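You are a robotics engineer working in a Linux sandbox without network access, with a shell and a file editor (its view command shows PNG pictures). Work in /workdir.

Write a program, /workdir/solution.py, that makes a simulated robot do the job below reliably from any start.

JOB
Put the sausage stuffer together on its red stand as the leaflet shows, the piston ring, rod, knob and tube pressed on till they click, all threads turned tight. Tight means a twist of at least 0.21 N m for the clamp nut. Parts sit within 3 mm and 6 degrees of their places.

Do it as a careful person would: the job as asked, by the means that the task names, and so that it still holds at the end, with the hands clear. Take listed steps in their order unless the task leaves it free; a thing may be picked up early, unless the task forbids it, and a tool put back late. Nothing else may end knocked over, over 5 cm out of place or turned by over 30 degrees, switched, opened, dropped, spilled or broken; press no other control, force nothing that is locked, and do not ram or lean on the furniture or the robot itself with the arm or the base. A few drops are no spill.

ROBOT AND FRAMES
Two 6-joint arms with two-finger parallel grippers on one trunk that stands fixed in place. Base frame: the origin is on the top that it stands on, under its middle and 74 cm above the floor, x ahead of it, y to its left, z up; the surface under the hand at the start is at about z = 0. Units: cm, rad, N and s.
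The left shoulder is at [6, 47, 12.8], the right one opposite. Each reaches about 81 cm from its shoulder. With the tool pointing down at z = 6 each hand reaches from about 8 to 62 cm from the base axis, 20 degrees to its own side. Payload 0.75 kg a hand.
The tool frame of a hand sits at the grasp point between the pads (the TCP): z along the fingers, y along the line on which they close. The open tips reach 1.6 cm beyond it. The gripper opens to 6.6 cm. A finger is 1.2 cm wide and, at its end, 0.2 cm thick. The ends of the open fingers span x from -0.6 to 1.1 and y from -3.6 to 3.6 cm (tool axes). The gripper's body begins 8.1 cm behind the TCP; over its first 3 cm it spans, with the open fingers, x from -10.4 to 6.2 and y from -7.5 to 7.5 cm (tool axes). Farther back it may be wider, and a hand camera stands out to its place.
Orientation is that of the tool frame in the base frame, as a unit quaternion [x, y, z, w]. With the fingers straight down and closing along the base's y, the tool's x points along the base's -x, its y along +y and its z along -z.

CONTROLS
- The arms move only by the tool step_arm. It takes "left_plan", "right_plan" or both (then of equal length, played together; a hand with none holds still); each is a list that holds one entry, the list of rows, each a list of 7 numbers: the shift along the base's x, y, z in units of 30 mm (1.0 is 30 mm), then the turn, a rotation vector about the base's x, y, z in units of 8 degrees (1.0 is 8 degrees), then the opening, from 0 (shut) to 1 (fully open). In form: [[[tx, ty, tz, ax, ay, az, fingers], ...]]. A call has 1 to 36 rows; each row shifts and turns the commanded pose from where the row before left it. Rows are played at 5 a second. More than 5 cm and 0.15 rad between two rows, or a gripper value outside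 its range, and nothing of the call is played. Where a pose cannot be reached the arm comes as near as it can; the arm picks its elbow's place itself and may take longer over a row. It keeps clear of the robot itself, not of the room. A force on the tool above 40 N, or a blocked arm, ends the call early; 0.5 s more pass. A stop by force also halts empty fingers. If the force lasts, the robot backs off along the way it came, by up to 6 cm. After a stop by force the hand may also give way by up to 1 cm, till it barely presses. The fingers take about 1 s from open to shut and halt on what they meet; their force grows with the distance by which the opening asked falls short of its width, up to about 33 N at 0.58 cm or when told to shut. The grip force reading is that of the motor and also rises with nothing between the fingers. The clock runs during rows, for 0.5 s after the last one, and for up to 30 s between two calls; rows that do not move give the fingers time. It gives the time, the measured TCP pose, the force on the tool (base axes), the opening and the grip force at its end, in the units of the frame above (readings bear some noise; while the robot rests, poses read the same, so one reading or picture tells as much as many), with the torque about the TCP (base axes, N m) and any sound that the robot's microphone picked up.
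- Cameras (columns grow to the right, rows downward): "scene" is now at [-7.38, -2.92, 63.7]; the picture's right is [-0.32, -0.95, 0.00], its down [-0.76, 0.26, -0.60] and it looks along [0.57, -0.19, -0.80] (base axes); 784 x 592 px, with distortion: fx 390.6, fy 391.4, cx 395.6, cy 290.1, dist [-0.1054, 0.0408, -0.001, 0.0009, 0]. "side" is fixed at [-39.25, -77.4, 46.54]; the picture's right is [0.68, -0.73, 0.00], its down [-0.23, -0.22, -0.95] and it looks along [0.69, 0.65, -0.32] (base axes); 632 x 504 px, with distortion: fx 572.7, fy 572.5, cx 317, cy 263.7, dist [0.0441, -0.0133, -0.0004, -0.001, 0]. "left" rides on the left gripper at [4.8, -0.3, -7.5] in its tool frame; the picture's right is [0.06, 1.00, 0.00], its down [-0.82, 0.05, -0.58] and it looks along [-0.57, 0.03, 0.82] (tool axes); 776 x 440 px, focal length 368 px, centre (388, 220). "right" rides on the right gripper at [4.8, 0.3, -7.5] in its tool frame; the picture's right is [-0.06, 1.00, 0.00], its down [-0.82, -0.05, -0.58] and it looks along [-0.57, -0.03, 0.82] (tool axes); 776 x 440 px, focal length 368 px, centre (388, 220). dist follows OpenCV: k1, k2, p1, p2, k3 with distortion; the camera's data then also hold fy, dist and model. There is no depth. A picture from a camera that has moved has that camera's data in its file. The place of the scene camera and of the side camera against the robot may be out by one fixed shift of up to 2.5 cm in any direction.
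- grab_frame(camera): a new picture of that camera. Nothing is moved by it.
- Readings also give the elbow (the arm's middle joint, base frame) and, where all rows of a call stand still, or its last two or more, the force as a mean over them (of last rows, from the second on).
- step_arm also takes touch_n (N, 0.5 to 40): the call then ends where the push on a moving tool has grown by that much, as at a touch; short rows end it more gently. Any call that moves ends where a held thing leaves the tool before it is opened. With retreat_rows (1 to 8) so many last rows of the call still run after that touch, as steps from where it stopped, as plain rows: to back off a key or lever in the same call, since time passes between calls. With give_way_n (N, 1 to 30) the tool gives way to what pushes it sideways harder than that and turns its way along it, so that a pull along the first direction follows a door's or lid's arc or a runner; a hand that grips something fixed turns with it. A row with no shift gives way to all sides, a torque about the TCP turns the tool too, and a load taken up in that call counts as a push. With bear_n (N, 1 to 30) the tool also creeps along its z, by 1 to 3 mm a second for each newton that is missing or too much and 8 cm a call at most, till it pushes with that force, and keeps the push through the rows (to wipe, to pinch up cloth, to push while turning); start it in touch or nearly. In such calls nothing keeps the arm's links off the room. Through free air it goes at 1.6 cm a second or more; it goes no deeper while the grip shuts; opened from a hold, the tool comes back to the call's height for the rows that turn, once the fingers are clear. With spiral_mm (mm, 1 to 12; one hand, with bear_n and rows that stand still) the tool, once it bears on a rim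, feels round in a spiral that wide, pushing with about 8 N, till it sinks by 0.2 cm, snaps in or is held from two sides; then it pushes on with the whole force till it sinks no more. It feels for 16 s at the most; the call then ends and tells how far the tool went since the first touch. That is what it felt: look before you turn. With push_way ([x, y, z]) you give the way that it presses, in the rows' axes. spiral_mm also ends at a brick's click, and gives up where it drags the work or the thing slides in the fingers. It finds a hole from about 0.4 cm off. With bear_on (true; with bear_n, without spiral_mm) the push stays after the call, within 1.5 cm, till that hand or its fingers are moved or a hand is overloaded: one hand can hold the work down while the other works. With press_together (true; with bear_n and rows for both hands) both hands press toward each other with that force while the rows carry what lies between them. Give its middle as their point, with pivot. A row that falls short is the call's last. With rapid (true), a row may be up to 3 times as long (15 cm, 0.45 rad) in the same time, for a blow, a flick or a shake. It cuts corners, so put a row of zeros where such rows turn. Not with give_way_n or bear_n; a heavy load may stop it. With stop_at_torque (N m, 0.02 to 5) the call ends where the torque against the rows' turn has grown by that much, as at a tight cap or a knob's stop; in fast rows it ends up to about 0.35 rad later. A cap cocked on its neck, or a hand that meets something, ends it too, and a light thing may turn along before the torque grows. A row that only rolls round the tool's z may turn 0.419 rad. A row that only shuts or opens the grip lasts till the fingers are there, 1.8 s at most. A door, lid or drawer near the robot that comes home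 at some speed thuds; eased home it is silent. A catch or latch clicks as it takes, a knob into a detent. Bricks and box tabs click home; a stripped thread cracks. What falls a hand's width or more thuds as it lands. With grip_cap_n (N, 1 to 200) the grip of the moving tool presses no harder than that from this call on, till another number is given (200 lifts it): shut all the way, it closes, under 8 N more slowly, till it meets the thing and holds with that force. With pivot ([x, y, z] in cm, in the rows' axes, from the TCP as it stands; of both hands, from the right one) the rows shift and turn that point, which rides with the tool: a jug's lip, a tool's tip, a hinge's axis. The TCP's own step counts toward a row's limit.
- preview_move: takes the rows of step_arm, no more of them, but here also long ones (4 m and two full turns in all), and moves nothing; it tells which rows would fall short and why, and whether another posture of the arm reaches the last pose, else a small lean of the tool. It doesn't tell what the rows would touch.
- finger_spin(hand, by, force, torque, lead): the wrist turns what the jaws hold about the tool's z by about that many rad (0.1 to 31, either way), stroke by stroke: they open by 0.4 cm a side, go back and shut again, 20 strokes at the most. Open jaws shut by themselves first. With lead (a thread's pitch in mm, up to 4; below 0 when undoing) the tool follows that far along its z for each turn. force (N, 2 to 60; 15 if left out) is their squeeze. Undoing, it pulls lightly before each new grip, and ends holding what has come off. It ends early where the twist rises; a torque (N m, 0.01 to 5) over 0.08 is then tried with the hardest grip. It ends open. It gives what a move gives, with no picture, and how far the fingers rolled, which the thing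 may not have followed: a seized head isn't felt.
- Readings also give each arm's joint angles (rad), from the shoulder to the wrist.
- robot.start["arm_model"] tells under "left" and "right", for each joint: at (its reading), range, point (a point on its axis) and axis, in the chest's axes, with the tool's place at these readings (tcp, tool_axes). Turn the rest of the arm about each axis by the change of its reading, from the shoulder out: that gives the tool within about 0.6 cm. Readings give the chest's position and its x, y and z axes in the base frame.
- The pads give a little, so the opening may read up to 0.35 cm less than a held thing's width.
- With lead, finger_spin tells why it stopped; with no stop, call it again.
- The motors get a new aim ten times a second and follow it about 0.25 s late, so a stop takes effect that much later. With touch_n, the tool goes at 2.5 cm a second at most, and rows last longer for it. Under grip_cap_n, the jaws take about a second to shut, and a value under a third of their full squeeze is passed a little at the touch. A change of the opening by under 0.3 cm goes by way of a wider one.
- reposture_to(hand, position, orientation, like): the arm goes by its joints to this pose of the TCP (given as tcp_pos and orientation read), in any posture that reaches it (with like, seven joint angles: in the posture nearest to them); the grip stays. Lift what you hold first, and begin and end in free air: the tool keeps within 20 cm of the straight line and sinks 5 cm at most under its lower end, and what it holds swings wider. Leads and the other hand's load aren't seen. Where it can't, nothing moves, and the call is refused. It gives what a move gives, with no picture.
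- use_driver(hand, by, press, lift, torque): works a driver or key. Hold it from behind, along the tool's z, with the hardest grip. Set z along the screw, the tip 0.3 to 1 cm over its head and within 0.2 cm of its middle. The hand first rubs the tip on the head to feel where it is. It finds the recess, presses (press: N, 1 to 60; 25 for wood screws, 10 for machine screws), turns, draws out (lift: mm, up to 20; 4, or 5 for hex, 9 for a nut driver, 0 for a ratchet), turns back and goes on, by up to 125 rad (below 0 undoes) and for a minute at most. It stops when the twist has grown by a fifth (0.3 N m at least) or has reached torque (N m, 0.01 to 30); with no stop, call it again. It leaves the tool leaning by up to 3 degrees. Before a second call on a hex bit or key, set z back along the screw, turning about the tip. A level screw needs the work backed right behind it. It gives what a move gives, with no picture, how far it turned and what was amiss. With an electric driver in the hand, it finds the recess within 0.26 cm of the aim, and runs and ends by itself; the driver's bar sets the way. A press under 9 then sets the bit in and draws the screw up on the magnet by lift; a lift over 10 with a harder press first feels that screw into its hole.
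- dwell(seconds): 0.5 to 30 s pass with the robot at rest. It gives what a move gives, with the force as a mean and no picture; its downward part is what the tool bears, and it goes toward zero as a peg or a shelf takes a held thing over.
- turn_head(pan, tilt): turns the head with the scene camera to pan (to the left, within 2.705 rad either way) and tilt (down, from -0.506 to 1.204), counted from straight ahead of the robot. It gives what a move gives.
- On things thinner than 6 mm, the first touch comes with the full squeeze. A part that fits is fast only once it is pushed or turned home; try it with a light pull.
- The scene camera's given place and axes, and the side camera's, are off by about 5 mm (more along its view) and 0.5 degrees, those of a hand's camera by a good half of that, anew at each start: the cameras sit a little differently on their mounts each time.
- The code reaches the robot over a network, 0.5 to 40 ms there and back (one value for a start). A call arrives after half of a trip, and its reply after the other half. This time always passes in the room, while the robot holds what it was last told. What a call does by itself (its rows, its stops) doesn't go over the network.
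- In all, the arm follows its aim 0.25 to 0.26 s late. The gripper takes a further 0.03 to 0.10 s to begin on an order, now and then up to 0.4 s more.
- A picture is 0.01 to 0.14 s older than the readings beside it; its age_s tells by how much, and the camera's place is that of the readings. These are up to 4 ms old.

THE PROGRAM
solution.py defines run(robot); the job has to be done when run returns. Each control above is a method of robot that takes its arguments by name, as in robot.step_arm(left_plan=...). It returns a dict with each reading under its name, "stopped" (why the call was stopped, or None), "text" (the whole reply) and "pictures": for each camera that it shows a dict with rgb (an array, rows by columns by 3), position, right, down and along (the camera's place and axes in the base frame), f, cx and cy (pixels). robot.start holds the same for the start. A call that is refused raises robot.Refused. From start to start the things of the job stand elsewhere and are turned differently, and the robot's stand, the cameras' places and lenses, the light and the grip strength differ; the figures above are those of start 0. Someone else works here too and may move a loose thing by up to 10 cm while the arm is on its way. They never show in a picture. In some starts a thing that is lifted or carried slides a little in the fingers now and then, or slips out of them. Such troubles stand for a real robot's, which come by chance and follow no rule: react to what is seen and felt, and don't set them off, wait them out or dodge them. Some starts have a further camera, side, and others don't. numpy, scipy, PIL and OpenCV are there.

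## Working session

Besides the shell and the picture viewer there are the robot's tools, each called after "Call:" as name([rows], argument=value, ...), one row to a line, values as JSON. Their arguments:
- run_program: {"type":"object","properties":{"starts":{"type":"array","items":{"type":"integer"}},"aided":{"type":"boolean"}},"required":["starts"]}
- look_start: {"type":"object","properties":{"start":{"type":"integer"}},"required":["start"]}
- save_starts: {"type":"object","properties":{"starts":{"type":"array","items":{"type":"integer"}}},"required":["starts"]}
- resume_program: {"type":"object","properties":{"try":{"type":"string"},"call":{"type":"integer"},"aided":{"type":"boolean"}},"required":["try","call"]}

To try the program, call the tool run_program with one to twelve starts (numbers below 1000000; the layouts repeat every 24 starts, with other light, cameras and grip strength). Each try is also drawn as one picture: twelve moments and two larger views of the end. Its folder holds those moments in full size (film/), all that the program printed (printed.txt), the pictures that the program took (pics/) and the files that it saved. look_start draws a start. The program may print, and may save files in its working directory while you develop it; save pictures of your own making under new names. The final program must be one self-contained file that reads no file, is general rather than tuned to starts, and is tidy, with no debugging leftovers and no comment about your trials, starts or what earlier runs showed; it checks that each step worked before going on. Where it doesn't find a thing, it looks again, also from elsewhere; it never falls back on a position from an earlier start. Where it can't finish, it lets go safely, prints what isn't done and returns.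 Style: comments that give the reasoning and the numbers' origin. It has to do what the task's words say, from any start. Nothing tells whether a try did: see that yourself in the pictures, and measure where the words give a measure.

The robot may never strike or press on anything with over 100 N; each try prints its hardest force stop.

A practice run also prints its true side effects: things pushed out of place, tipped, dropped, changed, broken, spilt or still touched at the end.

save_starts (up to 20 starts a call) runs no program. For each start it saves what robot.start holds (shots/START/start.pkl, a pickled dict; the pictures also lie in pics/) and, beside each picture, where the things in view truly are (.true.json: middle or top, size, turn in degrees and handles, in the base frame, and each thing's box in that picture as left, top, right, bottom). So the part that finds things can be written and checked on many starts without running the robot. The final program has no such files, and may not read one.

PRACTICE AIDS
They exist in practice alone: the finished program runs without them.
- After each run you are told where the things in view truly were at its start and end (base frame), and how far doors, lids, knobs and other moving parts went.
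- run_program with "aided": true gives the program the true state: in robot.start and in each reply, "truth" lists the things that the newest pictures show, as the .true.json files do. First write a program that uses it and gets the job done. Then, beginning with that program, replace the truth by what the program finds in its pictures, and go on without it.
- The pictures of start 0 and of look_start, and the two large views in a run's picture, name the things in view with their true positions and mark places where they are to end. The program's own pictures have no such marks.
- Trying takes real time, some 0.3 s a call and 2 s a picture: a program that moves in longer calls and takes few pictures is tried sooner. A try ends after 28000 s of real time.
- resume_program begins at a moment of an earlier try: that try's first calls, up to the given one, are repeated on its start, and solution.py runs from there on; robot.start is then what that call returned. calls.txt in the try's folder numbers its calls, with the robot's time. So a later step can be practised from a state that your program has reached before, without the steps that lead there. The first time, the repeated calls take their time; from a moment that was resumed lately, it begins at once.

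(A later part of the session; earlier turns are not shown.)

Call:
run_program(starts=[132,133,134,135,136,137,138,139,140,141,142,143], aided=true)

```text
start 132: the program ran to its end; ended at 771 s after 296 calls; force stops 0; side effects: none; picture: runs/027_start132/film.png
truly, at the start (base frame, cm): base seal middle [22.2, -45.1, 2.0], turned 82.0 degrees; stuffer barrel middle [30.6, -5.9, 6.3], turned -138.0 degrees; piston middle [21.0, -15.3, 1.7], turned 167.0 degrees; yoke bar middle [15.3, -28.2, 0.6], turned -130.0 degrees; guide bush middle [37.5, 4.7, 1.0], turned 18.0 degrees; piston ring middle [31.4, -46.3, 2.1], turned 82.0 degrees; push rod middle [38.9, -47.4, 8.3], turned 82.0 degrees; clamp nut middle [29.7, -35.9, 0.8], turned -87.0 degrees; clamp nut middle [27.1, -13.7, 0.8], turned 0.0 degrees; palm knob middle [19.5, -1.7, 1.7], turned -166.0 degrees; stuffing tube middle [42.0, -33.2, 1.2], turned -82.0 degrees; parts rest middle [29.9, -46.1, 1.9], turned -8.0 degrees; walnut base middle [32.4, 41.7, 5.7], turned -90.0 degrees; candle middle [29.9, 67.0, 4.4], turned 90.0 degrees; candle middle [36.9, 67.0, 4.4], turned 90.0 degrees; candle cup middle [45.4, 34.2, 1.6], turned 90.0 degrees
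truly, at the end (base frame, cm): base seal middle [36.0, -20.8, 4.9], turned 53.0 degrees; stuffer barrel middle [35.9, -20.8, 11.4], turned -124.0 degrees; piston middle [36.0, -20.8, 6.9], turned 150.0 degrees; yoke bar middle [36.6, -20.7, 21.0], turned -91.0 degrees; guide bush middle [37.5, 4.7, 1.0], turned 18.0 degrees; piston ring middle [36.0, -20.8, 6.4], turned 104.0 degrees; push rod middle [36.3, -20.8, 14.5], turned 134.0 degrees; clamp nut middle [29.7, -35.9, 0.8], turned -87.0 degrees; clamp nut middle [27.1, -13.7, 0.8], turned 0.0 degrees; palm knob middle [19.5, -1.7, 1.7], turned -166.0 degrees; stuffing tube middle [42.0, -33.2, 1.2], turned -82.0 degrees; parts rest middle [29.9, -46.1, 1.9], turned -8.0 degrees; walnut base middle [32.4, 41.7, 5.7], turned -90.0 degrees; candle middle [29.9, 67.0, 4.4], turned 90.0 degrees; candle middle [36.9, 67.0, 4.4], turned 90.0 degrees; candle cup middle [45.4, 34.2, 1.6], turned 90.0 degrees
mount yoke: given up
mount yoke: given up
mount yoke: given up
mount yoke: given up
mount yoke: given up
mount yoke: given up
FAILED mount ('yoke',)
Not done: mount yoke, mount bush, mount nut 1, run_down nut 1, mount nut 2, run_down nut 2, tighten nut 2, tighten nut 1, tighten nut 2, mount knob, mount tube

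start 133: the program ran to its end; ended at 403 s after 148 calls; force stops 0; side effects: none; picture: runs/027_start133/film.png
truly, at the start (base frame, cm): base seal middle [30.0, -41.3, 2.0], turned 75.0 degrees; stuffer barrel middle [35.5, -1.2, 6.3], turned 171.0 degrees; piston middle [21.4, 3.9, 1.7], turned -23.0 degrees; yoke bar middle [26.9, -29.6, 0.6], turned 178.0 degrees; guide bush middle [47.0, -10.7, 1.0], turned 115.0 degrees; piston ring middle [39.0, -43.7, 2.1], turned 75.0 degrees; push rod middle [46.3, -45.6, 8.3], turned 75.0 degrees; clamp nut middle [15.9, -19.7, 0.8], turned -180.0 degrees; clamp nut middle [24.3, -7.8, 0.8], turned 22.0 degrees; palm knob middle [26.2, -21.8, 1.7], turned 12.0 degrees; stuffing tube middle [41.0, -27.8, 1.2], turned -41.0 degrees; walnut base middle [32.4, 46.7, 5.7], turned -90.0 degrees; candle cup middle [45.4, 39.2, 1.6], turned 90.0 degrees; candle middle [29.9, 72.0, 4.4], turned 90.0 degrees; candle middle [36.9, 72.0, 4.4], turned 90.0 degrees; drip pan middle [34.4, 24.7, 0.6], turned 90.0 degrees
truly, at the end (base frame, cm): base seal middle [42.8, -15.4, 0.7], turned 15.0 degrees; stuffer barrel middle [35.5, -1.2, 6.3], turned 171.0 degrees; piston middle [21.4, 3.9, 1.7], turned -23.0 degrees; yoke bar middle [26.9, -29.6, 0.6], turned 178.0 degrees; guide bush middle [47.0, -10.7, 1.0], turned 115.0 degrees; piston ring middle [39.0, -43.7, 2.1], turned 75.0 degrees; push rod middle [46.3, -45.6, 8.3], turned 75.0 degrees; clamp nut middle [15.9, -19.7, 0.8], turned -180.0 degrees; clamp nut middle [24.3, -7.8, 0.8], turned 22.0 degrees; palm knob middle [26.2, -21.8, 1.7], turned 12.0 degrees; stuffing tube middle [41.0, -27.8, 1.2], turned -41.0 degrees; walnut base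 middle [32.4, 46.7, 5.7], turned -90.0 degrees; candle cup middle [45.4, 39.2, 1.6], turned 90.0 degrees; candle middle [29.9, 72.0, 4.4], turned 90.0 degrees; candle middle [36.9, 72.0, 4.4], turned 90.0 degrees; drip pan middle [34.4, 24.7, 0.6], turned 90.0 degrees
mount seal: given up
mount seal: given up
mount seal: given up
mount seal: given up
mount seal: given up
mount seal: given up
FAILED mount ('seal',)
Not done: mount seal, mount piston, mount ring, mount rod, mount barrel, mount yoke, mount bush, mount nut 1, run_down nut 1, mount nut 2, run_down nut 2, tighten nut 2, tighten nut 1, tighten nut 2,

start 134: the program ran to its end; ended at 823 s after 503 calls; force stops 0; side effects: none; picture: runs/027_start134/film.png
truly, at the start (base frame, cm): base seal middle [23.8, -47.8, 2.0], turned 95.0 degrees; stuffer barrel middle [40.1, 0.9, 6.3], turned 73.0 degrees; piston middle [24.6, 1.3, 1.7], turned 35.0 degrees; yoke bar middle [40.9, -12.6, 0.6], turned 64.0 degrees; guide bush middle [7.4, -11.6, 1.0], turned 111.0 degrees; piston ring middle [33.1, -47.0, 2.1], turned 95.0 degrees; push rod middle [40.5, -46.3, 8.3], turned 95.0 degrees; clamp nut middle [28.0, -7.2, 0.8], turned 89.0 degrees; clamp nut middle [22.1, -22.3, 0.8], turned 71.0 degrees; palm knob middle [10.4, -18.0, 1.7], turned -157.0 degrees; stuffing tube middle [39.0, -28.1, 1.2], turned -51.0 degrees; leaflet middle [57.3, 41.7, 13.3], turned -90.0 degrees; parts rest middle [31.6, -47.1, 1.9], turned 5.0 degrees; walnut base middle [27.4, 41.7, 5.7], turned -90.0 degrees; candle cup middle [40.4, 34.2, 1.6], turned 90.0 degrees; candle middle [38.9, 67.0, 4.4], turned 90.0 degrees
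truly, at the end (base frame, cm): base seal middle [30.9, -20.8, 4.9], turned 158.0 degrees; stuffer barrel middle [30.9, -20.8, 11.3], turned 76.0 degrees; piston middle [30.9, -20.8, 6.8], turned 20.0 degrees; yoke bar middle [30.8, -20.7, 18.2], turned 90.0 degrees; guide bush middle [30.8, -20.8, 18.7], turned 67.0 degrees; piston ring middle [30.9, -20.8, 6.4], turned 180.0 degrees; push rod middle [30.9, -20.8, 14.4], turned 150.0 degrees; clamp nut middle [30.9, -26.2, 19.6], turned 92.0 degrees; clamp nut middle [30.9, -15.4, 19.6], turned -141.0 degrees; palm knob middle [30.9, -20.8, 22.4], turned 123.0 degrees; stuffing tube middle [20.6, -20.8, 3.0], turned -90.0 degrees; leaflet middle [57.3, 41.7, 13.3], turned -90.0 degrees; parts rest middle [31.6, -47.1, 1.9], turned 5.0 degrees; walnut base middle [27.4, 41.7, 5.7], turned -90.0 degrees; candle cup middle [40.4, 34.2, 1.6], turned 90.0 degrees; candle middle [38.9, 67.0, 4.4], turned 90.0 degrees
DROP knob u 1.04 at [-0.06 -0.26 24.71]
mount knob: let fall on purpose
HUNT knob 3 views truth ([-0.1, -0.4, 22.9], 11) found [-0.1 -0.3 22.9] 13
mount tube: the tube needs another grip
DROP tube u 0.91 at [-8.51  0.06  7.43]
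mount tube: let fall on purpose
HUNT tube 3 views truth ([-12.0, -0.9, 1.2], 95) found [-12.   -0.7   1.2] 96
The stuffer is together.

start 135: the program ran to its end; ended at 367 s after 147 calls; force stops 0; side effects: none; picture: runs/027_start135/film.png
truly, at the start (base frame, cm): base seal middle [22.0, -44.2, 2.0], turned 99.0 degrees; stuffer barrel middle [23.1, -1.8, 6.3], turned -16.0 degrees; piston middle [33.7, -2.1, 1.7], turned -12.0 degrees; yoke bar middle [23.6, -31.3, 0.6], turned 1.0 degrees; guide bush middle [19.9, -10.0, 1.0], turned -91.0 degrees; piston ring middle [31.2, -42.7, 2.1], turned 99.0 degrees; push rod middle [38.6, -41.6, 8.3], turned 99.0 degrees; clamp nut middle [40.5, -10.4, 0.8], turned -82.0 degrees; clamp nut middle [42.0, -22.7, 0.8], turned -171.0 degrees; palm knob middle [14.0, -23.2, 1.7], turned 97.0 degrees; stuffing tube middle [37.5, -33.4, 1.2], turned -89.0 degrees; leaflet middle [57.3, 46.7, 13.3], turned -90.0 degrees; candle cup middle [40.4, 39.2, 1.6], turned 90.0 degrees; parts rest middle [29.8, -43.0, 1.9], turned 9.0 degrees; walnut base middle [27.4, 46.7, 5.7], turned -90.0 degrees; candle middle [38.9, 72.0, 4.4], turned 90.0 degrees
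truly, at the end (base frame, cm): base seal middle [30.9, -15.7, 4.9], turned 133.0 degrees; stuffer barrel middle [23.1, -1.8, 6.3], turned -16.0 degrees; piston middle [33.7, -2.1, 1.7], turned -12.0 degrees; yoke bar middle [23.6, -31.3, 0.6], turned 1.0 degrees; guide bush middle [19.9, -10.0, 1.0], turned -91.0 degrees; piston ring middle [31.2, -42.7, 2.1], turned 99.0 degrees; push rod middle [38.6, -41.6, 8.3], turned 99.0 degrees; clamp nut middle [40.5, -10.4, 0.8], turned -82.0 degrees; clamp nut middle [42.0, -22.7, 0.8], turned -171.0 degrees; palm knob middle [14.0, -23.2, 1.7], turned 97.0 degrees; stuffing tube middle [37.5, -33.4, 1.2], turned -89.0 degrees; leaflet middle [57.3, 46.7, 13.3], turned -90.0 degrees; candle cup middle [40.4, 39.2, 1.6], turned 90.0 degrees; parts rest middle [29.8, -43.0, 1.9], turned 9.0 degrees; walnut base middle [27.4, 46.7, 5.7], turned -90.0 degrees; candle middle [38.9, 72.0, 4.4], turned 90.0 degrees
mount seal: given up
mount seal: given up
mount seal: given up
mount seal: given up
mount seal: given up
mount seal: given up
FAILED mount ('seal',)
Not done: mount seal, mount piston, mount ring, mount rod, mount barrel, mount yoke, mount bush, mount nut 1, run_down nut 1, mount nut 2, run_down nut 2, tighten nut 2, tighten nut 1, tighten nut 2,

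start 136: the program ran to its end; ended at 740 s after 463 calls; force stops 0; side effects: none; picture: runs/027_start136/film.png
truly, at the start (base frame, cm): base seal middle [26.4, -43.7, 2.0], turned 84.0 degrees; stuffer barrel middle [46.6, -19.2, 6.3], turned -84.0 degrees; piston middle [16.9, -3.0, 1.7], turned -92.0 degrees; yoke bar middle [21.1, -28.9, 0.6], turned -102.0 degrees; guide bush middle [46.0, 4.7, 1.0], turned 133.0 degrees; piston ring middle [35.7, -44.6, 2.1], turned 84.0 degrees; push rod middle [43.2, -45.3, 8.3], turned 84.0 degrees; clamp nut middle [31.5, -33.4, 0.8], turned 84.0 degrees; clamp nut middle [23.7, -15.5, 0.8], turned -80.0 degrees; palm knob middle [41.4, -2.2, 1.7], turned -27.0 degrees; stuffing tube middle [44.6, -33.3, 1.2], turned -69.0 degrees; walnut base middle [32.4, 41.7, 5.7], turned -90.0 degrees; parts rest middle [34.2, -44.5, 1.9], turned -6.0 degrees; leaflet middle [62.3, 41.7, 13.3], turned -90.0 degrees; candle cup middle [45.4, 34.2, 1.6], turned 90.0 degrees; candle middle [36.9, 67.0, 4.4], turned 90.0 degrees
truly, at the end (base frame, cm): base seal middle [36.0, -20.7, 4.9], turned 125.0 degrees; stuffer barrel middle [35.9, -20.8, 11.4], turned -66.0 degrees; piston middle [36.0, -20.8, 6.8], turned -110.0 degrees; yoke bar middle [19.5, -37.4, 0.6], turned 173.0 degrees; guide bush middle [46.0, 4.7, 1.0], turned 133.0 degrees; piston ring middle [36.0, -20.8, 6.4], turned 103.0 degrees; push rod middle [36.0, -20.8, 14.4], turned 140.0 degrees; clamp nut middle [31.5, -33.4, 0.8], turned 84.0 degrees; clamp nut middle [23.7, -15.5, 0.8], turned -80.0 degrees; palm knob middle [41.4, -2.2, 1.7], turned -27.0 degrees; stuffing tube middle [44.6, -33.3, 1.2], turned -69.0 degrees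; walnut base middle [32.4, 41.7, 5.7], turned -90.0 degrees; leaflet middle [62.3, 41.7, 13.3], turned -90.0 degrees; candle cup middle [45.4, 34.2, 1.6], turned 90.0 degrees; candle middle [36.9, 67.0, 4.4], turned 90.0 degrees; candle middle [43.9, 67.0, 4.4], turned 90.0 degrees
HUNT yoke 3 views truth ([-17.3, -15.8, 0.6], 180) found [-16.8 -16.3   0.6] 0
mount yoke: something is in the hand's way
HUNT yoke 3 views truth ([-17.3, -15.8, 0.6], 180) found [-16.8 -16.3   0.6] 0
mount yoke: something is in the hand's way
HUNT yoke 3 views truth ([-17.3, -15.8, 0.6], 180) found [-16.8 -16.2   0.6] 0
mount yoke: something is in the hand's way
FAILED mount ('yoke',)
Not done: mount yoke, mount bush, mount nut 1, run_down nut 1, mount nut 2, run_down nut 2, tighten nut 2, tighten nut 1, tighten nut 2, mount knob, mount tube

start 137: the program ran to its end; ended at 371 s after 147 calls; force stops 0; side effects: none; picture: runs/027_start137/film.png
truly, at the start (base frame, cm): base seal middle [23.4, -40.6, 2.0], turned 74.0 degrees; stuffer barrel middle [20.6, 3.2, 6.3], turned 48.0 degrees; piston middle [9.4, -14.9, 1.7], turned 39.0 degrees; yoke bar middle [10.3, -25.6, 0.6], turned -155.0 degrees; guide bush middle [41.5, 0.6, 1.0], turned 75.0 degrees; piston ring middle [32.3, -43.2, 2.1], turned 74.0 degrees; push rod middle [39.5, -45.3, 8.3], turned 74.0 degrees; clamp nut middle [29.9, -4.5, 0.8], turned 65.0 degrees; clamp nut middle [43.7, -11.9, 0.8], turned 100.0 degrees; palm knob middle [19.9, -14.5, 1.7], turned 64.0 degrees; stuffing tube middle [40.3, -25.6, 1.2], turned -35.0 degrees; leaflet middle [57.3, 46.7, 13.3], turned -90.0 degrees; candle cup middle [40.4, 39.2, 1.6], turned 90.0 degrees; parts rest middle [30.9, -42.8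, 1.9], turned -16.0 degrees; walnut base middle [27.4, 46.7, 5.7], turned -90.0 degrees; candle middle [38.9, 72.0, 4.4], turned 90.0 degrees
truly, at the end (base frame, cm): base seal middle [30.9, -15.8, 4.9], turned 97.0 degrees; stuffer barrel middle [20.6, 3.2, 6.3], turned 48.0 degrees; piston middle [9.4, -14.9, 1.7], turned 39.0 degrees; yoke bar middle [10.3, -25.6, 0.6], turned -155.0 degrees; guide bush middle [41.5, 0.6, 1.0], turned 75.0 degrees; piston ring middle [32.3, -43.2, 2.1], turned 74.0 degrees; push rod middle [39.5, -45.3, 8.3], turned 74.0 degrees; clamp nut middle [29.9, -4.5, 0.8], turned 65.0 degrees; clamp nut middle [43.7, -11.9, 0.8], turned 100.0 degrees; palm knob middle [19.9, -14.5, 1.7], turned 64.0 degrees; stuffing tube middle [40.3, -25.6, 1.2], turned -35.0 degrees; leaflet middle [57.3, 46.7, 13.3], turned -90.0 degrees; candle cup middle [40.4, 39.2, 1.6], turned 90.0 degrees; parts rest middle [30.9, -42.8, 1.9], turned -16.0 degrees; walnut base middle [27.4, 46.7, 5.7], turned -90.0 degrees; candle middle [38.9, 72.0, 4.4], turned 90.0 degrees
mount seal: given up
mount seal: given up
mount seal: given up
mount seal: given up
mount seal: given up
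mount seal: given up
FAILED mount ('seal',)
Not done: mount seal, mount piston, mount ring, mount rod, mount barrel, mount yoke, mount bush, mount nut 1, run_down nut 1, mount nut 2, run_down nut 2, tighten nut 2, tighten nut 1, tighten nut 2,

start 138: the program ran to its end; ended at 728 s after 374 calls; force stops 0; side effects: none; picture: runs/027_start138/film.png
truly, at the start (base frame, cm): base seal middle [23.7, -45.2, 2.0], turned 103.0 degrees; stuffer barrel middle [40.0, -19.9, 6.3], turned -6.0 degrees; piston middle [17.8, 8.5, 1.7], turned 36.0 degrees; yoke bar middle [14.2, -29.2, 0.6], turned -137.0 degrees; guide bush middle [31.1, -2.6, 1.0], turned -169.0 degrees; piston ring middle [32.7, -43.0, 2.1], turned 103.0 degrees; push rod middle [40.0, -41.2, 8.3], turned 103.0 degrees; clamp nut middle [13.2, -13.4, 0.8], turned 11.0 degrees; clamp nut middle [20.9, 1.1, 0.8], turned -6.0 degrees; palm knob middle [33.6, 9.4, 1.7], turned -134.0 degrees; stuffing tube middle [34.1, -32.7, 1.2], turned -90.0 degrees; leaflet middle [57.3, 46.7, 13.3], turned -90.0 degrees; candle cup middle [40.4, 39.2, 1.6], turned 90.0 degrees; walnut base middle [27.4, 46.7, 5.7], turned -90.0 degrees; parts rest middle [31.3, -43.3, 1.9], turned 13.0 degrees; candle middle [38.9, 72.0, 4.4], turned 90.0 degrees
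truly, at the end (base frame, cm): base seal middle [30.9, -15.8, 4.9], turned 107.0 degrees; stuffer barrel middle [31.0, -15.8, 11.4], turned -49.0 degrees; piston middle [31.0, -15.8, 6.8], turned 17.0 degrees; yoke bar middle [31.0, -15.8, 18.2], turned -90.0 degrees; guide bush middle [31.0, -15.8, 18.7], turned -170.0 degrees; piston ring middle [31.0, -15.8, 6.4], turned -78.0 degrees; push rod middle [31.0, -15.8, 14.4], turned 157.0 degrees; clamp nut middle [13.2, -13.4, 0.8], turned 11.0 degrees; clamp nut middle [18.2, -47.3, 1.4], turned 102.0 degrees; palm knob middle [33.6, 9.4, 1.7], turned -134.0 degrees; stuffing tube middle [34.1, -32.7, 1.2], turned -90.0 degrees; leaflet middle [57.3, 46.7, 13.3], turned -90.0 degrees; candle cup middle [40.4, 39.2, 1.6], turned 90.0 degrees; walnut base middle [27.4, 46.7, 5.7], turned -90.0 degrees; candle middle [38.9, 72.0, 4.4], turned 90.0 degrees; drip pan middle [38.4, 24.7, 0.6], turned 90.0 degrees
leave: there is no clear way for the arm
leave: there is no clear way for the arm
leave: there is no clear way for the arm
leave: there is no clear way for the arm
leave: there is no clear way for the arm
leave: there is no clear way for the arm
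FAILED leave ()
Not done: mount nut 1, run_down nut 1, mount nut 2, run_down nut 2, tighten nut 2, tighten nut 1, tighten nut 2, mount knob, mount tube, leave

start 139: the program ran to its end; ended at 373 s after 149 calls; force stops 0; side effects: none; picture: runs/027_start139/film.png
truly, at the start (base frame, cm): base seal middle [24.6, -41.7, 2.0], turned 99.0 degrees; stuffer barrel middle [27.0, 1.0, 6.3], turned -2.0 degrees; piston middle [11.8, -2.1, 1.7], turned 72.0 degrees; yoke bar middle [9.6, -25.2, 0.6], turned -10.0 degrees; guide bush middle [17.5, -12.0, 1.0], turned -3.0 degrees; piston ring middle [33.8, -40.3, 2.1], turned 99.0 degrees; push rod middle [41.2, -39.1, 8.3], turned 99.0 degrees; clamp nut middle [26.6, -6.2, 0.8], turned 157.0 degrees; clamp nut middle [15.0, 8.6, 0.8], turned 73.0 degrees; palm knob middle [36.3, -4.7, 1.7], turned -112.0 degrees; stuffing tube middle [35.1, -29.0, 1.2], turned -95.0 degrees; leaflet middle [57.3, 46.7, 13.3], turned -90.0 degrees; candle cup middle [40.4, 39.2, 1.6], turned 90.0 degrees; walnut base middle [27.4, 46.7, 5.7], turned -90.0 degrees; parts rest middle [32.3, -40.5, 1.9], turned 9.0 degrees; candle middle [38.9, 72.0, 4.4], turned 90.0 degrees
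truly, at the end (base frame, cm): base seal middle [30.9, -15.8, 4.9], turned 131.0 degrees; stuffer barrel middle [27.0, 1.0, 6.3], turned -2.0 degrees; piston middle [11.8, -2.1, 1.7], turned 72.0 degrees; yoke bar middle [9.6, -25.2, 0.6], turned -10.0 degrees; guide bush middle [17.5, -12.0, 1.0], turned -3.0 degrees; piston ring middle [33.8, -40.3, 2.1], turned 99.0 degrees; push rod middle [41.2, -39.1, 8.3], turned 99.0 degrees; clamp nut middle [26.6, -6.2, 0.8], turned 157.0 degrees; clamp nut middle [15.0, 8.6, 0.8], turned 73.0 degrees; palm knob middle [36.3, -4.7, 1.7], turned -112.0 degrees; stuffing tube middle [35.1, -29.0, 1.2], turned -95.0 degrees; leaflet middle [57.3, 46.7, 13.3], turned -90.0 degrees; candle cup middle [40.4, 39.2, 1.6], turned 90.0 degrees; walnut base middle [27.4, 46.7, 5.7], turned -90.0 degrees; parts rest middle [32.3, -40.5, 1.9], turned 9.0 degrees; candle middle [38.9, 72.0, 4.4], turned 90.0 degrees
mount seal: given up
mount seal: given up
mount seal: given up
mount seal: given up
mount seal: given up
mount seal: given up
FAILED mount ('seal',)
Not done: mount seal, mount piston, mount ring, mount rod, mount barrel, mount yoke, mount bush, mount nut 1, run_down nut 1, mount nut 2, run_down nut 2, tighten nut 2, tighten nut 1, tighten nut 2,

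start 140: the program ran to its end; ended at 1023 s after 533 calls; force stops 0; side effects: stuffer nut on the floor; picture: runs/027_start140/film.png
truly, at the start (base frame, cm): base seal middle [24.9, -39.1, 2.0], turned 81.0 degrees; stuffer barrel middle [39.9, 6.5, 6.3], turned 97.0 degrees; piston middle [11.6, 8.0, 1.7], turned 76.0 degrees; yoke bar middle [14.9, -10.7, 0.6], turned 93.0 degrees; guide bush middle [27.2, 3.2, 1.0], turned 2.0 degrees; piston ring middle [34.1, -40.5, 2.1], turned 81.0 degrees; push rod middle [41.5, -41.7, 8.3], turned 81.0 degrees; clamp nut middle [34.8, -3.4, 0.8], turned 155.0 degrees; clamp nut middle [37.3, -31.8, 0.8], turned -92.0 degrees; palm knob middle [42.5, -8.5, 1.7], turned -113.0 degrees; stuffing tube middle [27.6, -26.3, 1.2], turned -100.0 degrees; walnut base middle [27.4, 46.7, 5.7], turned -90.0 degrees; parts rest middle [32.6, -40.3, 1.9], turned -9.0 degrees; candle cup middle [40.4, 39.2, 1.6], turned 90.0 degrees; leaflet middle [57.3, 46.7, 13.3], turned -90.0 degrees; candle middle [31.9, 72.0, 4.4], turned 90.0 degrees
truly, at the end (base frame, cm): base seal middle [30.9, -15.7, 4.9], turned -128.0 degrees; stuffer barrel middle [30.9, -15.8, 11.4], turned 102.0 degrees; piston middle [30.9, -15.7, 6.8], turned 41.0 degrees; yoke bar middle [30.9, -15.7, 18.2], turned 90.0 degrees; guide bush middle [31.0, -15.7, 18.7], turned -29.0 degrees; piston ring middle [30.9, -15.7, 6.4], turned 107.0 degrees; push rod middle [30.9, -15.7, 14.4], turned 119.0 degrees; clamp nut middle [0.2, -8.2, -73.2], turned -109.0 degrees; clamp nut middle [30.9, -21.2, 19.7], turned 176.0 degrees; palm knob middle [42.5, -8.5, 1.7], turned -113.0 degrees; stuffing tube middle [27.8, -24.7, 1.2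], turned -100.0 degrees; walnut base middle [27.4, 46.7, 5.7], turned -90.0 degrees; parts rest middle [32.5, -40.3, 1.9], turned -9.0 degrees; candle cup middle [40.4, 39.2, 1.6], turned 90.0 degrees; leaflet middle [57.3, 46.7, 13.3], turned -90.0 degrees; candle middle [31.9, 72.0, 4.4], turned 90.0 degrees
mount nut 2: given up
mount nut 2: given up
mount nut 2: given up
mount nut 2: given up
mount nut 2: given up
mount nut 2: given up
FAILED mount ('nut 2',)
Not done: mount nut 2, run_down nut 2, tighten nut 2, tighten nut 1, tighten nut 2, mount knob, mount tube

start 141: the program ran to its end; ended at 1230 s after 535 calls; force stops 0; side effects: none; picture: runs/027_start141/film.png
truly, at the start (base frame, cm): base seal middle [21.5, -38.9, 2.0], turned 89.0 degrees; stuffer barrel middle [14.5, 3.9, 6.3], turned -65.0 degrees; piston middle [30.2, 6.1, 1.7], turned 18.0 degrees; yoke bar middle [14.0, -9.1, 0.6], turned 155.0 degrees; guide bush middle [41.5, -17.5, 1.0], turned 105.0 degrees; piston ring middle [30.8, -39.0, 2.1], turned 89.0 degrees; push rod middle [38.3, -39.1, 8.3], turned 89.0 degrees; clamp nut middle [31.6, -3.4, 0.8], turned 147.0 degrees; clamp nut middle [10.4, -18.4, 0.8], turned -173.0 degrees; palm knob middle [22.0, -21.8, 1.7], turned 48.0 degrees; stuffing tube middle [38.0, -25.8, 1.2], turned -53.0 degrees; walnut base middle [27.4, 46.7, 5.7], turned -90.0 degrees; candle cup middle [40.4, 39.2, 1.6], turned 90.0 degrees; leaflet middle [57.3, 46.7, 13.3], turned -90.0 degrees; parts rest middle [29.3, -39.0, 1.9], turned -1.0 degrees; candle middle [31.9, 72.0, 4.4], turned 90.0 degrees
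truly, at the end (base frame, cm): base seal middle [30.9, -15.8, 4.9], turned 37.0 degrees; stuffer barrel middle [30.9, -15.7, 11.4], turned -29.0 degrees; piston middle [30.9, -15.6, 6.8], turned 16.0 degrees; yoke bar middle [30.9, -15.8, 18.2], turned 90.0 degrees; guide bush middle [41.0, -17.5, 1.1], turned 107.0 degrees; piston ring middle [30.9, -15.6, 6.4], turned -18.0 degrees; push rod middle [30.9, -15.6, 14.4], turned -99.0 degrees; clamp nut middle [31.6, -3.4, 0.8], turned 147.0 degrees; clamp nut middle [10.4, -18.4, 0.8], turned -173.0 degrees; palm knob middle [22.0, -21.8, 1.7], turned 48.0 degrees; stuffing tube middle [36.3, -26.2, 1.3], turned -12.0 degrees; walnut base middle [27.4, 46.7, 5.7], turned -90.0 degrees; candle cup middle [40.4, 39.2, 1.6], turned 90.0 degrees; leaflet middle [57.3, 46.7, 13.3], turned -90.0 degrees; candle middle [31.9, 72.0, 4.4], turned 90.0 degrees; candle middle [24.9, 72.0, 4.4], turned 90.0 degrees
mount bush: given up
mount bush: given up
mount bush: given up
mount bush: given up
mount bush: given up
mount bush: given up
FAILED mount ('bush',)
Not done: mount bush, mount nut 1, run_down nut 1, mount nut 2, run_down nut 2, tighten nut 2, tighten nut 1, tighten nut 2, mount knob, mount tube

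start 142: the program ran to its end; ended at 362 s after 148 calls; force stops 0; side effects: none; picture: runs/027_start142/film.png
truly, at the start (base frame, cm): base seal middle [23.5, -40.6, 2.0], turned 93.0 degrees; stuffer barrel middle [21.1, -8.2, 6.3], turned -101.0 degrees; piston middle [20.3, -18.8, 1.7], turned -36.0 degrees; yoke bar middle [19.4, -29.5, 0.6], turned 5.0 degrees; guide bush middle [36.6, -3.2, 1.0], turned -156.0 degrees; piston ring middle [32.8, -40.1, 2.1], turned 93.0 degrees; push rod middle [40.2, -39.6, 8.3], turned 93.0 degrees; clamp nut middle [32.9, 10.4, 0.8], turned 32.0 degrees; clamp nut middle [43.5, -4.0, 0.8], turned 125.0 degrees; palm knob middle [22.9, 2.7, 1.7], turned 50.0 degrees; stuffing tube middle [34.5, -26.0, 1.2], turned -70.0 degrees; leaflet middle [57.3, 46.7, 13.3], turned -90.0 degrees; candle cup middle [40.4, 39.2, 1.6], turned 90.0 degrees; walnut base middle [27.4, 46.7, 5.7], turned -90.0 degrees; parts rest middle [31.3, -40.1, 1.9], turned 3.0 degrees; candle middle [38.9, 72.0, 4.4], turned 90.0 degrees
truly, at the end (base frame, cm): base seal middle [30.8, -15.7, 4.9], turned 132.0 degrees; stuffer barrel middle [21.1, -8.2, 6.3], turned -101.0 degrees; piston middle [30.9, -15.7, 6.8], turned -28.0 degrees; yoke bar middle [19.4, -29.5, 0.6], turned 5.0 degrees; guide bush middle [36.6, -3.2, 1.0], turned -156.0 degrees; piston ring middle [30.9, -15.7, 6.5], turned 105.0 degrees; push rod middle [40.2, -39.6, 8.3], turned 93.0 degrees; clamp nut middle [32.9, 10.4, 0.8], turned 32.0 degrees; clamp nut middle [43.5, -4.0, 0.8], turned 125.0 degrees; palm knob middle [22.9, 2.7, 1.7], turned 50.0 degrees; stuffing tube middle [34.5, -26.0, 1.2], turned -70.0 degrees; leaflet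 middle [57.3, 46.7, 13.3], turned -90.0 degrees; candle cup middle [40.4, 39.2, 1.6], turned 90.0 degrees; walnut base middle [27.4, 46.7, 5.7], turned -90.0 degrees; parts rest middle [31.3, -40.1, 1.9], turned 3.0 degrees; candle middle [38.9, 72.0, 4.4], turned 90.0 degrees
HUNT ring 3 views truth ([-0.5, 0.3, 6.5], 0) found [-0.   0.1  6.5] 1
mount ring: the ring can't be reached
HUNT ring 3 views truth ([-0.5, 0.3, 6.5], 0) found [-0.   0.1  6.5] 2
mount ring: the ring can't be reached
HUNT ring 3 views truth ([-0.5, 0.3, 6.5], 0) found [0.  0.1 6.5] 3
mount ring: the ring can't be reached
FAILED mount ('ring',)
Not done: mount ring, mount rod, mount barrel, mount yoke, mount bush, mount nut 1, run_down nut 1, mount nut 2, run_down nut 2, tighten nut 2, tighten nut 1, tighten nut 2, mount knob, mount tube

start 143: the program ran to its end; ended at 2131 s after 1218 calls; force stops 0; side effects: none; picture: runs/027_start143/film.png
truly, at the start (base frame, cm): base seal middle [25.7, -39.9, 2.0], turned 85.0 degrees; stuffer barrel middle [17.0, -1.5, 6.3], turned 149.0 degrees; piston middle [27.5, -5.1, 1.7], turned -69.0 degrees; yoke bar middle [19.6, -19.5, 0.6], turned -8.0 degrees; guide bush middle [43.7, -18.5, 1.0], turned -109.0 degrees; piston ring middle [34.9, -40.7, 2.1], turned 85.0 degrees; push rod middle [42.4, -41.4, 8.3], turned 85.0 degrees; clamp nut middle [23.5, -29.1, 0.8], turned 94.0 degrees; clamp nut middle [34.8, 6.2, 0.8], turned 156.0 degrees; palm knob middle [42.1, 1.7, 1.7], turned -170.0 degrees; stuffing tube middle [43.0, -28.1, 1.2], turned -31.0 degrees; walnut base middle [32.4, 46.7, 5.7], turned -90.0 degrees; candle cup middle [45.4, 39.2, 1.6], turned 90.0 degrees; parts rest middle [33.4, -40.6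, 1.9], turned -5.0 degrees; leaflet middle [62.3, 46.7, 13.3], turned -90.0 degrees; candle middle [36.9, 72.0, 4.4], turned 90.0 degrees
truly, at the end (base frame, cm): base seal middle [35.9, -15.8, 4.9], turned 131.0 degrees; stuffer barrel middle [35.8, -15.8, 11.4], turned 135.0 degrees; piston middle [35.9, -15.9, 6.8], turned -50.0 degrees; yoke bar middle [35.9, -15.9, 18.2], turned 90.0 degrees; guide bush middle [35.9, -15.9, 18.7], turned 18.0 degrees; piston ring middle [35.9, -15.9, 6.4], turned 106.0 degrees; push rod middle [35.9, -15.9, 14.4], turned 146.0 degrees; clamp nut middle [35.9, -10.4, 19.6], turned 44.0 degrees; clamp nut middle [35.9, -21.2, 19.7], turned -119.0 degrees; palm knob middle [42.1, 1.7, 1.7], turned -170.0 degrees; stuffing tube middle [43.0, -28.1, 1.2], turned -31.0 degrees; walnut base middle [32.4, 46.7, 5.7], turned -90.0 degrees; candle cup middle [45.4, 39.2, 1.6], turned 90.0 degrees; parts rest middle [33.3, -40.6, 1.9], turned -5.0 degrees; leaflet middle [62.3, 46.7, 13.3], turned -90.0 degrees; candle middle [36.9, 72.0, 4.4], turned 90.0 degrees
tighten nut 2: nut 2 doesn't come tight
tighten nut 2: nut 2 doesn't come tight
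tighten nut 2: nut 2 doesn't come tight
tighten nut 2: nut 2 doesn't come tight
tighten nut 2: nut 2 doesn't come tight
tighten nut 2: nut 2 doesn't come tight
FAILED tighten ('nut 2',)
Not done: tighten nut 2, tighten nut 1, tighten nut 2, mount knob, mount tube
```

```bash
cd /workdir; for s in 132 133 135 136 137 138 140 141 142 143; do echo "== $s"; grep -E "^(DROP|HUNT|mount|tighten|run_down|leave|FAILED)" runs/027_start$s/trace.txt | grep -v "on purpose\|given up" | sed 's/  */ /g;s/, / /g;s/views truth//;s/mount //' | uniq | awk '!seen[$0]++ || 1' | head -14 | cut -c1-130; done
```

```text
== 132
seal: there is nothing between the fingers
HUNT seal 3  ([-3.7 -6.3 0.9] 167) found [-2.6 -8.1 0.9] 11
seal: the seal needs another grip
DROP piston u 0.28 at [-14.85 5.72 8.65]
HUNT piston 3  ([-17.3 7.7 1.7] 0) found [-15.5 6.7 1.7] 0
piston: the piston has been moved
HUNT piston 3  ([-22.6 13.6 1.7] 0) found [-20.6 12.8 1.7] 0
DROP yoke u 1.09 at [ 0.27 0.06 23.78]
HUNT yoke 26  ([-0.8 1.9 21.0] 38) found None None
yoke: the yoke is nowhere to be seen
HUNT yoke 26  ([-0.8 1.9 21.0] 38) found None None
yoke: the yoke is nowhere to be seen
FAILED ('yoke',)
== 133
DROP seal u 0.81 at [ 7.08 -2.69 17.31]
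HUNT seal 27  ([6.6 1.3 0.7] 10) found None None
seal: the seal is nowhere to be seen
HUNT seal 27  ([6.6 1.3 0.7] 10) found None None
seal: the seal is nowhere to be seen
FAILED ('seal',)
== 135
DROP seal u 0.98 at [ 0.04 0.03 19.79]
HUNT seal 27  ([-1.0 0.4 4.9] 0) found None None
seal: the seal is nowhere to be seen
HUNT seal 27  ([-1.0 0.4 4.9] 0) found None None
seal: the seal is nowhere to be seen
FAILED ('seal',)
== 136
piston: the piston has been moved
HUNT piston 3  ([-25.5 12.0 1.7] 0) found [-24.4 11.8 1.7] 0
DROP piston u 1.10 at [-0.18 0.09 9.03]
HUNT piston 3  ([-1.1 1.0 6.8] 0) found [-0.2 0.1 6.8] 1
ring: the ring has shifted in the fingers
DROP yoke u 0.87 at [-4.25 -1.72 23.84]
HUNT yoke 3  ([-17.3 -15.8 0.6] 180) found [-16.8 -16.3 0.6] 0
yoke: something is in the hand's way
HUNT yoke 3  ([-17.3 -15.8 0.6] 180) found [-16.8 -16.2 0.6] 0
yoke: something is in the hand's way
HUNT yoke 3  ([-17.3 -15.8 0.6] 180) found [-16.8 -16.2 0.6] 0
yoke: something is in the hand's way
HUNT yoke 3  ([-17.3 -15.8 0.6] 180) found [-16.8 -16.2 0.6] 0
yoke: something is in the hand's way
== 137
DROP seal u 0.98 at [-0.04 0.07 19.82]
HUNT seal 27  ([-0.8 -0.4 4.9] 0) found None None
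seal: the seal is nowhere to be seen
HUNT seal 27  ([-0.8 -0.4 4.9] 0) found None None
seal: the seal is nowhere to be seen
FAILED ('seal',)
== 138
DROP seal u 0.81 at [ 0.13 0.05 24.09]
HUNT seal 3  ([-7.1 12.7 0.3] 180) found [-5.6 12.2 0.2] 0
DROP ring u 0.85 at [ 0.25 0.83 20.68]
HUNT ring 3  ([-1.3 1.9 7.9] 28) found [0.1 1.3 7.8] 27
ring: the ring needs another grip
ring: the ring has been moved
HUNT ring 3  ([-13.3 9.2 2.6] 90) found [-11.9 8.9 2.7] 90
ring: the ring needs another grip
DROP nut 1 u 1.01 at [ 0.13 -5.54 23.35]
HUNT nut 1 3  ([-19.1 3.0 0.8] 0) ([-14.1 -30.9 1.4] 90) found [-13.3 -31.4 1.4] 90
nut 1: something is in the hand's way
HUNT nut 1 3  ([-19.1 3.0 0.8] 0) ([-14.1 -30.9 1.4] 90) found [-13.5 -31.6 1.4] 90
nut 1: a pose is out of reach
HUNT nut 1 3  ([-19.1 3.0 0.8] 0) ([-14.1 -30.9 1.4] 90) found [-13.5 -31.6 1.4] 90
== 140
DROP seal u 0.60 at [ -0.81 -14.07 21.33]
HUNT seal 20  ([14.8 -3.3 1.7] 151) found [15.3 -3.8 1.6] 28
DROP piston u 0.94 at [ 0.11 -0.18 17.98]
HUNT piston 3  ([-0.4 -0.0 6.8] 0) found [ 0.2 -0.3 7. ] 2
DROP yoke u 0.51 at [-15.97 5.19 19.54]
HUNT yoke 3  ([-16.5 5.5 0.6] 0) found [-15.9 5.5 0.6] 0
DROP bush u 1.17 at [-0. -0.11 23.86]
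HUNT bush 3  ([-0.5 0.3 18.7] 0) found [ 0.1 0.1 18.7] 2
DROP nut 2 u 0.80 at [-0.3 5.12 32.23]
HUNT nut 2 27  ([-31.3 7.8 -73.2] 0) ([-0.6 -5.2 19.7] 0) found None None
nut 2: the nut 2 is nowhere to be seen
HUNT nut 2 27  ([-31.3 7.8 -73.2] 0) ([-0.6 -5.2 19.7] 0) found None None
nut 2: the nut 2 is nowhere to be seen
FAILED ('nut 2',)
== 141
HUNT rod 3  ([7.9 -23.4 8.3] 0) found [ 4.7 13.9 0.6] 90
DROP seal u 0.71 at [-0.7 -7.29 23.83]
HUNT seal 9  ([-7.0 -21.5 1.8] 21) found [ -7.7 -21.4 1.9] 20
DROP piston u 1.19 at [-0.23 -0. 8.9 ]
HUNT piston 3  ([0.4 -0.1 6.8] 0) found [-0.1 -0. 7. ] 1
ring: something is in the hand's way
HUNT ring 3  ([0.4 -23.3 2.1] 0) found [ -0.3 -23.2 2.1] 0
DROP ring u 0.27 at [ 5.56 -20.24 11.52]
HUNT ring 3  ([9.4 -15.1 0.4] 180) found [ 8.9 -15.1 0.4] 0
rod: the rod has been moved
HUNT rod 9  ([9.5 -22.1 8.3] 4) found [ 8.2 -22.3 8.3] 0
rod: the rod doesn't go in
rod: the rod has been moved
HUNT rod 3  ([-10.0 1.2 0.6] 90) found [-10.5 1.4 0.5] 90
== 142
DROP ring u 1.10 at [-0.05 0.04 9.82]
HUNT ring 3  ([-0.5 0.3 6.5] 0) found [-0. 0.1 6.5] 1
ring: the ring can't be reached
HUNT ring 3  ([-0.5 0.3 6.5] 0) found [-0. 0.1 6.5] 2
ring: the ring can't be reached
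HUNT ring 3  ([-0.5 0.3 6.5] 0) found [0. 0.1 6.5] 2
ring: the ring can't be reached
HUNT ring 6  ([-0.5 0.3 6.5] 0) found [-0. 0.1 6.4] 3
ring: the ring can't be reached
HUNT ring 3  ([-0.5 0.3 6.5] 0) found [-0. 0.1 6.5] 1
ring: the ring can't be reached
HUNT ring 3  ([-0.5 0.3 6.5] 0) found [-0. 0.1 6.5] 1
ring: the ring can't be reached
HUNT ring 3  ([-0.5 0.3 6.5] 0) found [-0. 0.1 6.5] 1
== 143
DROP piston u 1.21 at [-0.02 -0.09 8.65]
HUNT piston 3  ([-0.5 0.0 6.8] 0) found [ 0. -0.1 6.8] 1
DROP bush u 0.84 at [ 6.17 -1.84 23.71]
HUNT bush 3  ([7.6 11.5 1.2] 64) found [ 8.3 11.2 1.3] 62
bush: the bush needs another grip
HUNT bush 3  ([-13.1 6.3 1.0] 0) found [-12.6 6.3 1. ] 0
DROP nut 1 u 0.52 at [ 2.45 3.21 30.89]
HUNT nut 1 3  ([7.0 6.8 1.4] 90) ([-12.9 -13.2 0.8] 0) found [8. 6.7 1.4] 90
nut 1: the nut 1 needs another grip
HUNT nut 1 3  ([-13.9 6.9 0.8] 180) ([-12.9 -13.2 0.8] 0) found [-13.3 6.9 0.8] 180
nut 1: the nut 1 needs another grip
HUNT nut 1 3  ([-12.8 4.5 1.4] 90) ([-12.9 -13.2 0.8] 0) found [-12.3 4.6 1.4] 90
nut 1: the nut 1 needs another grip
HUNT nut 1 3  ([-12.9 -13.2 0.8] 0) ([-13.1 6.4 0.8] 0) found [-12.5 6.4 0.8] 0
```

```bash
cd /workdir && ls && cat build.sh && wc -l src/*.py && ls runs | tail -30
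```

```text
build.sh
dev
mont.py
pics
runs
shots
solution.py
src
src_024
src_026
start0
v
#!/bin/bash
# ./build.sh [final | runs/NNN_startS/stateK.pkl]
cd /workdir
if [ "$1" = final ]; then cat src/*.py > solution.py; else cat src/*.py dev/wrap.py > solution.py; fi
if [ -f "$1" ]; then echo "_RESUME = '$(base64 -w0 $1)'" >> solution.py; fi
python -c "import runpy;runpy.run_path('solution.py')" && echo built
  196 src/a_geo.py
   53 src/b_parts.py
  152 src/c_see.py
  232 src/c_see2.py
   71 src/d_kin.py
   83 src/d_kin2.py
   93 src/e_room.py
  251 src/f_arm.py
  729 src/g_job.py
   14 src/h_run.py
 1874 total
025_start114
025_start115
025_start116
025_start117
025_start118
025_start119
026_start120
026_start121
026_start122
026_start123
026_start124
026_start125
026_start126
026_start127
026_start128
026_start129
026_start130
026_start131
027_start132
027_start133
027_start134
027_start135
027_start136
027_start137
027_start138
027_start139
027_start140
027_start141
027_start142
027_start143
```

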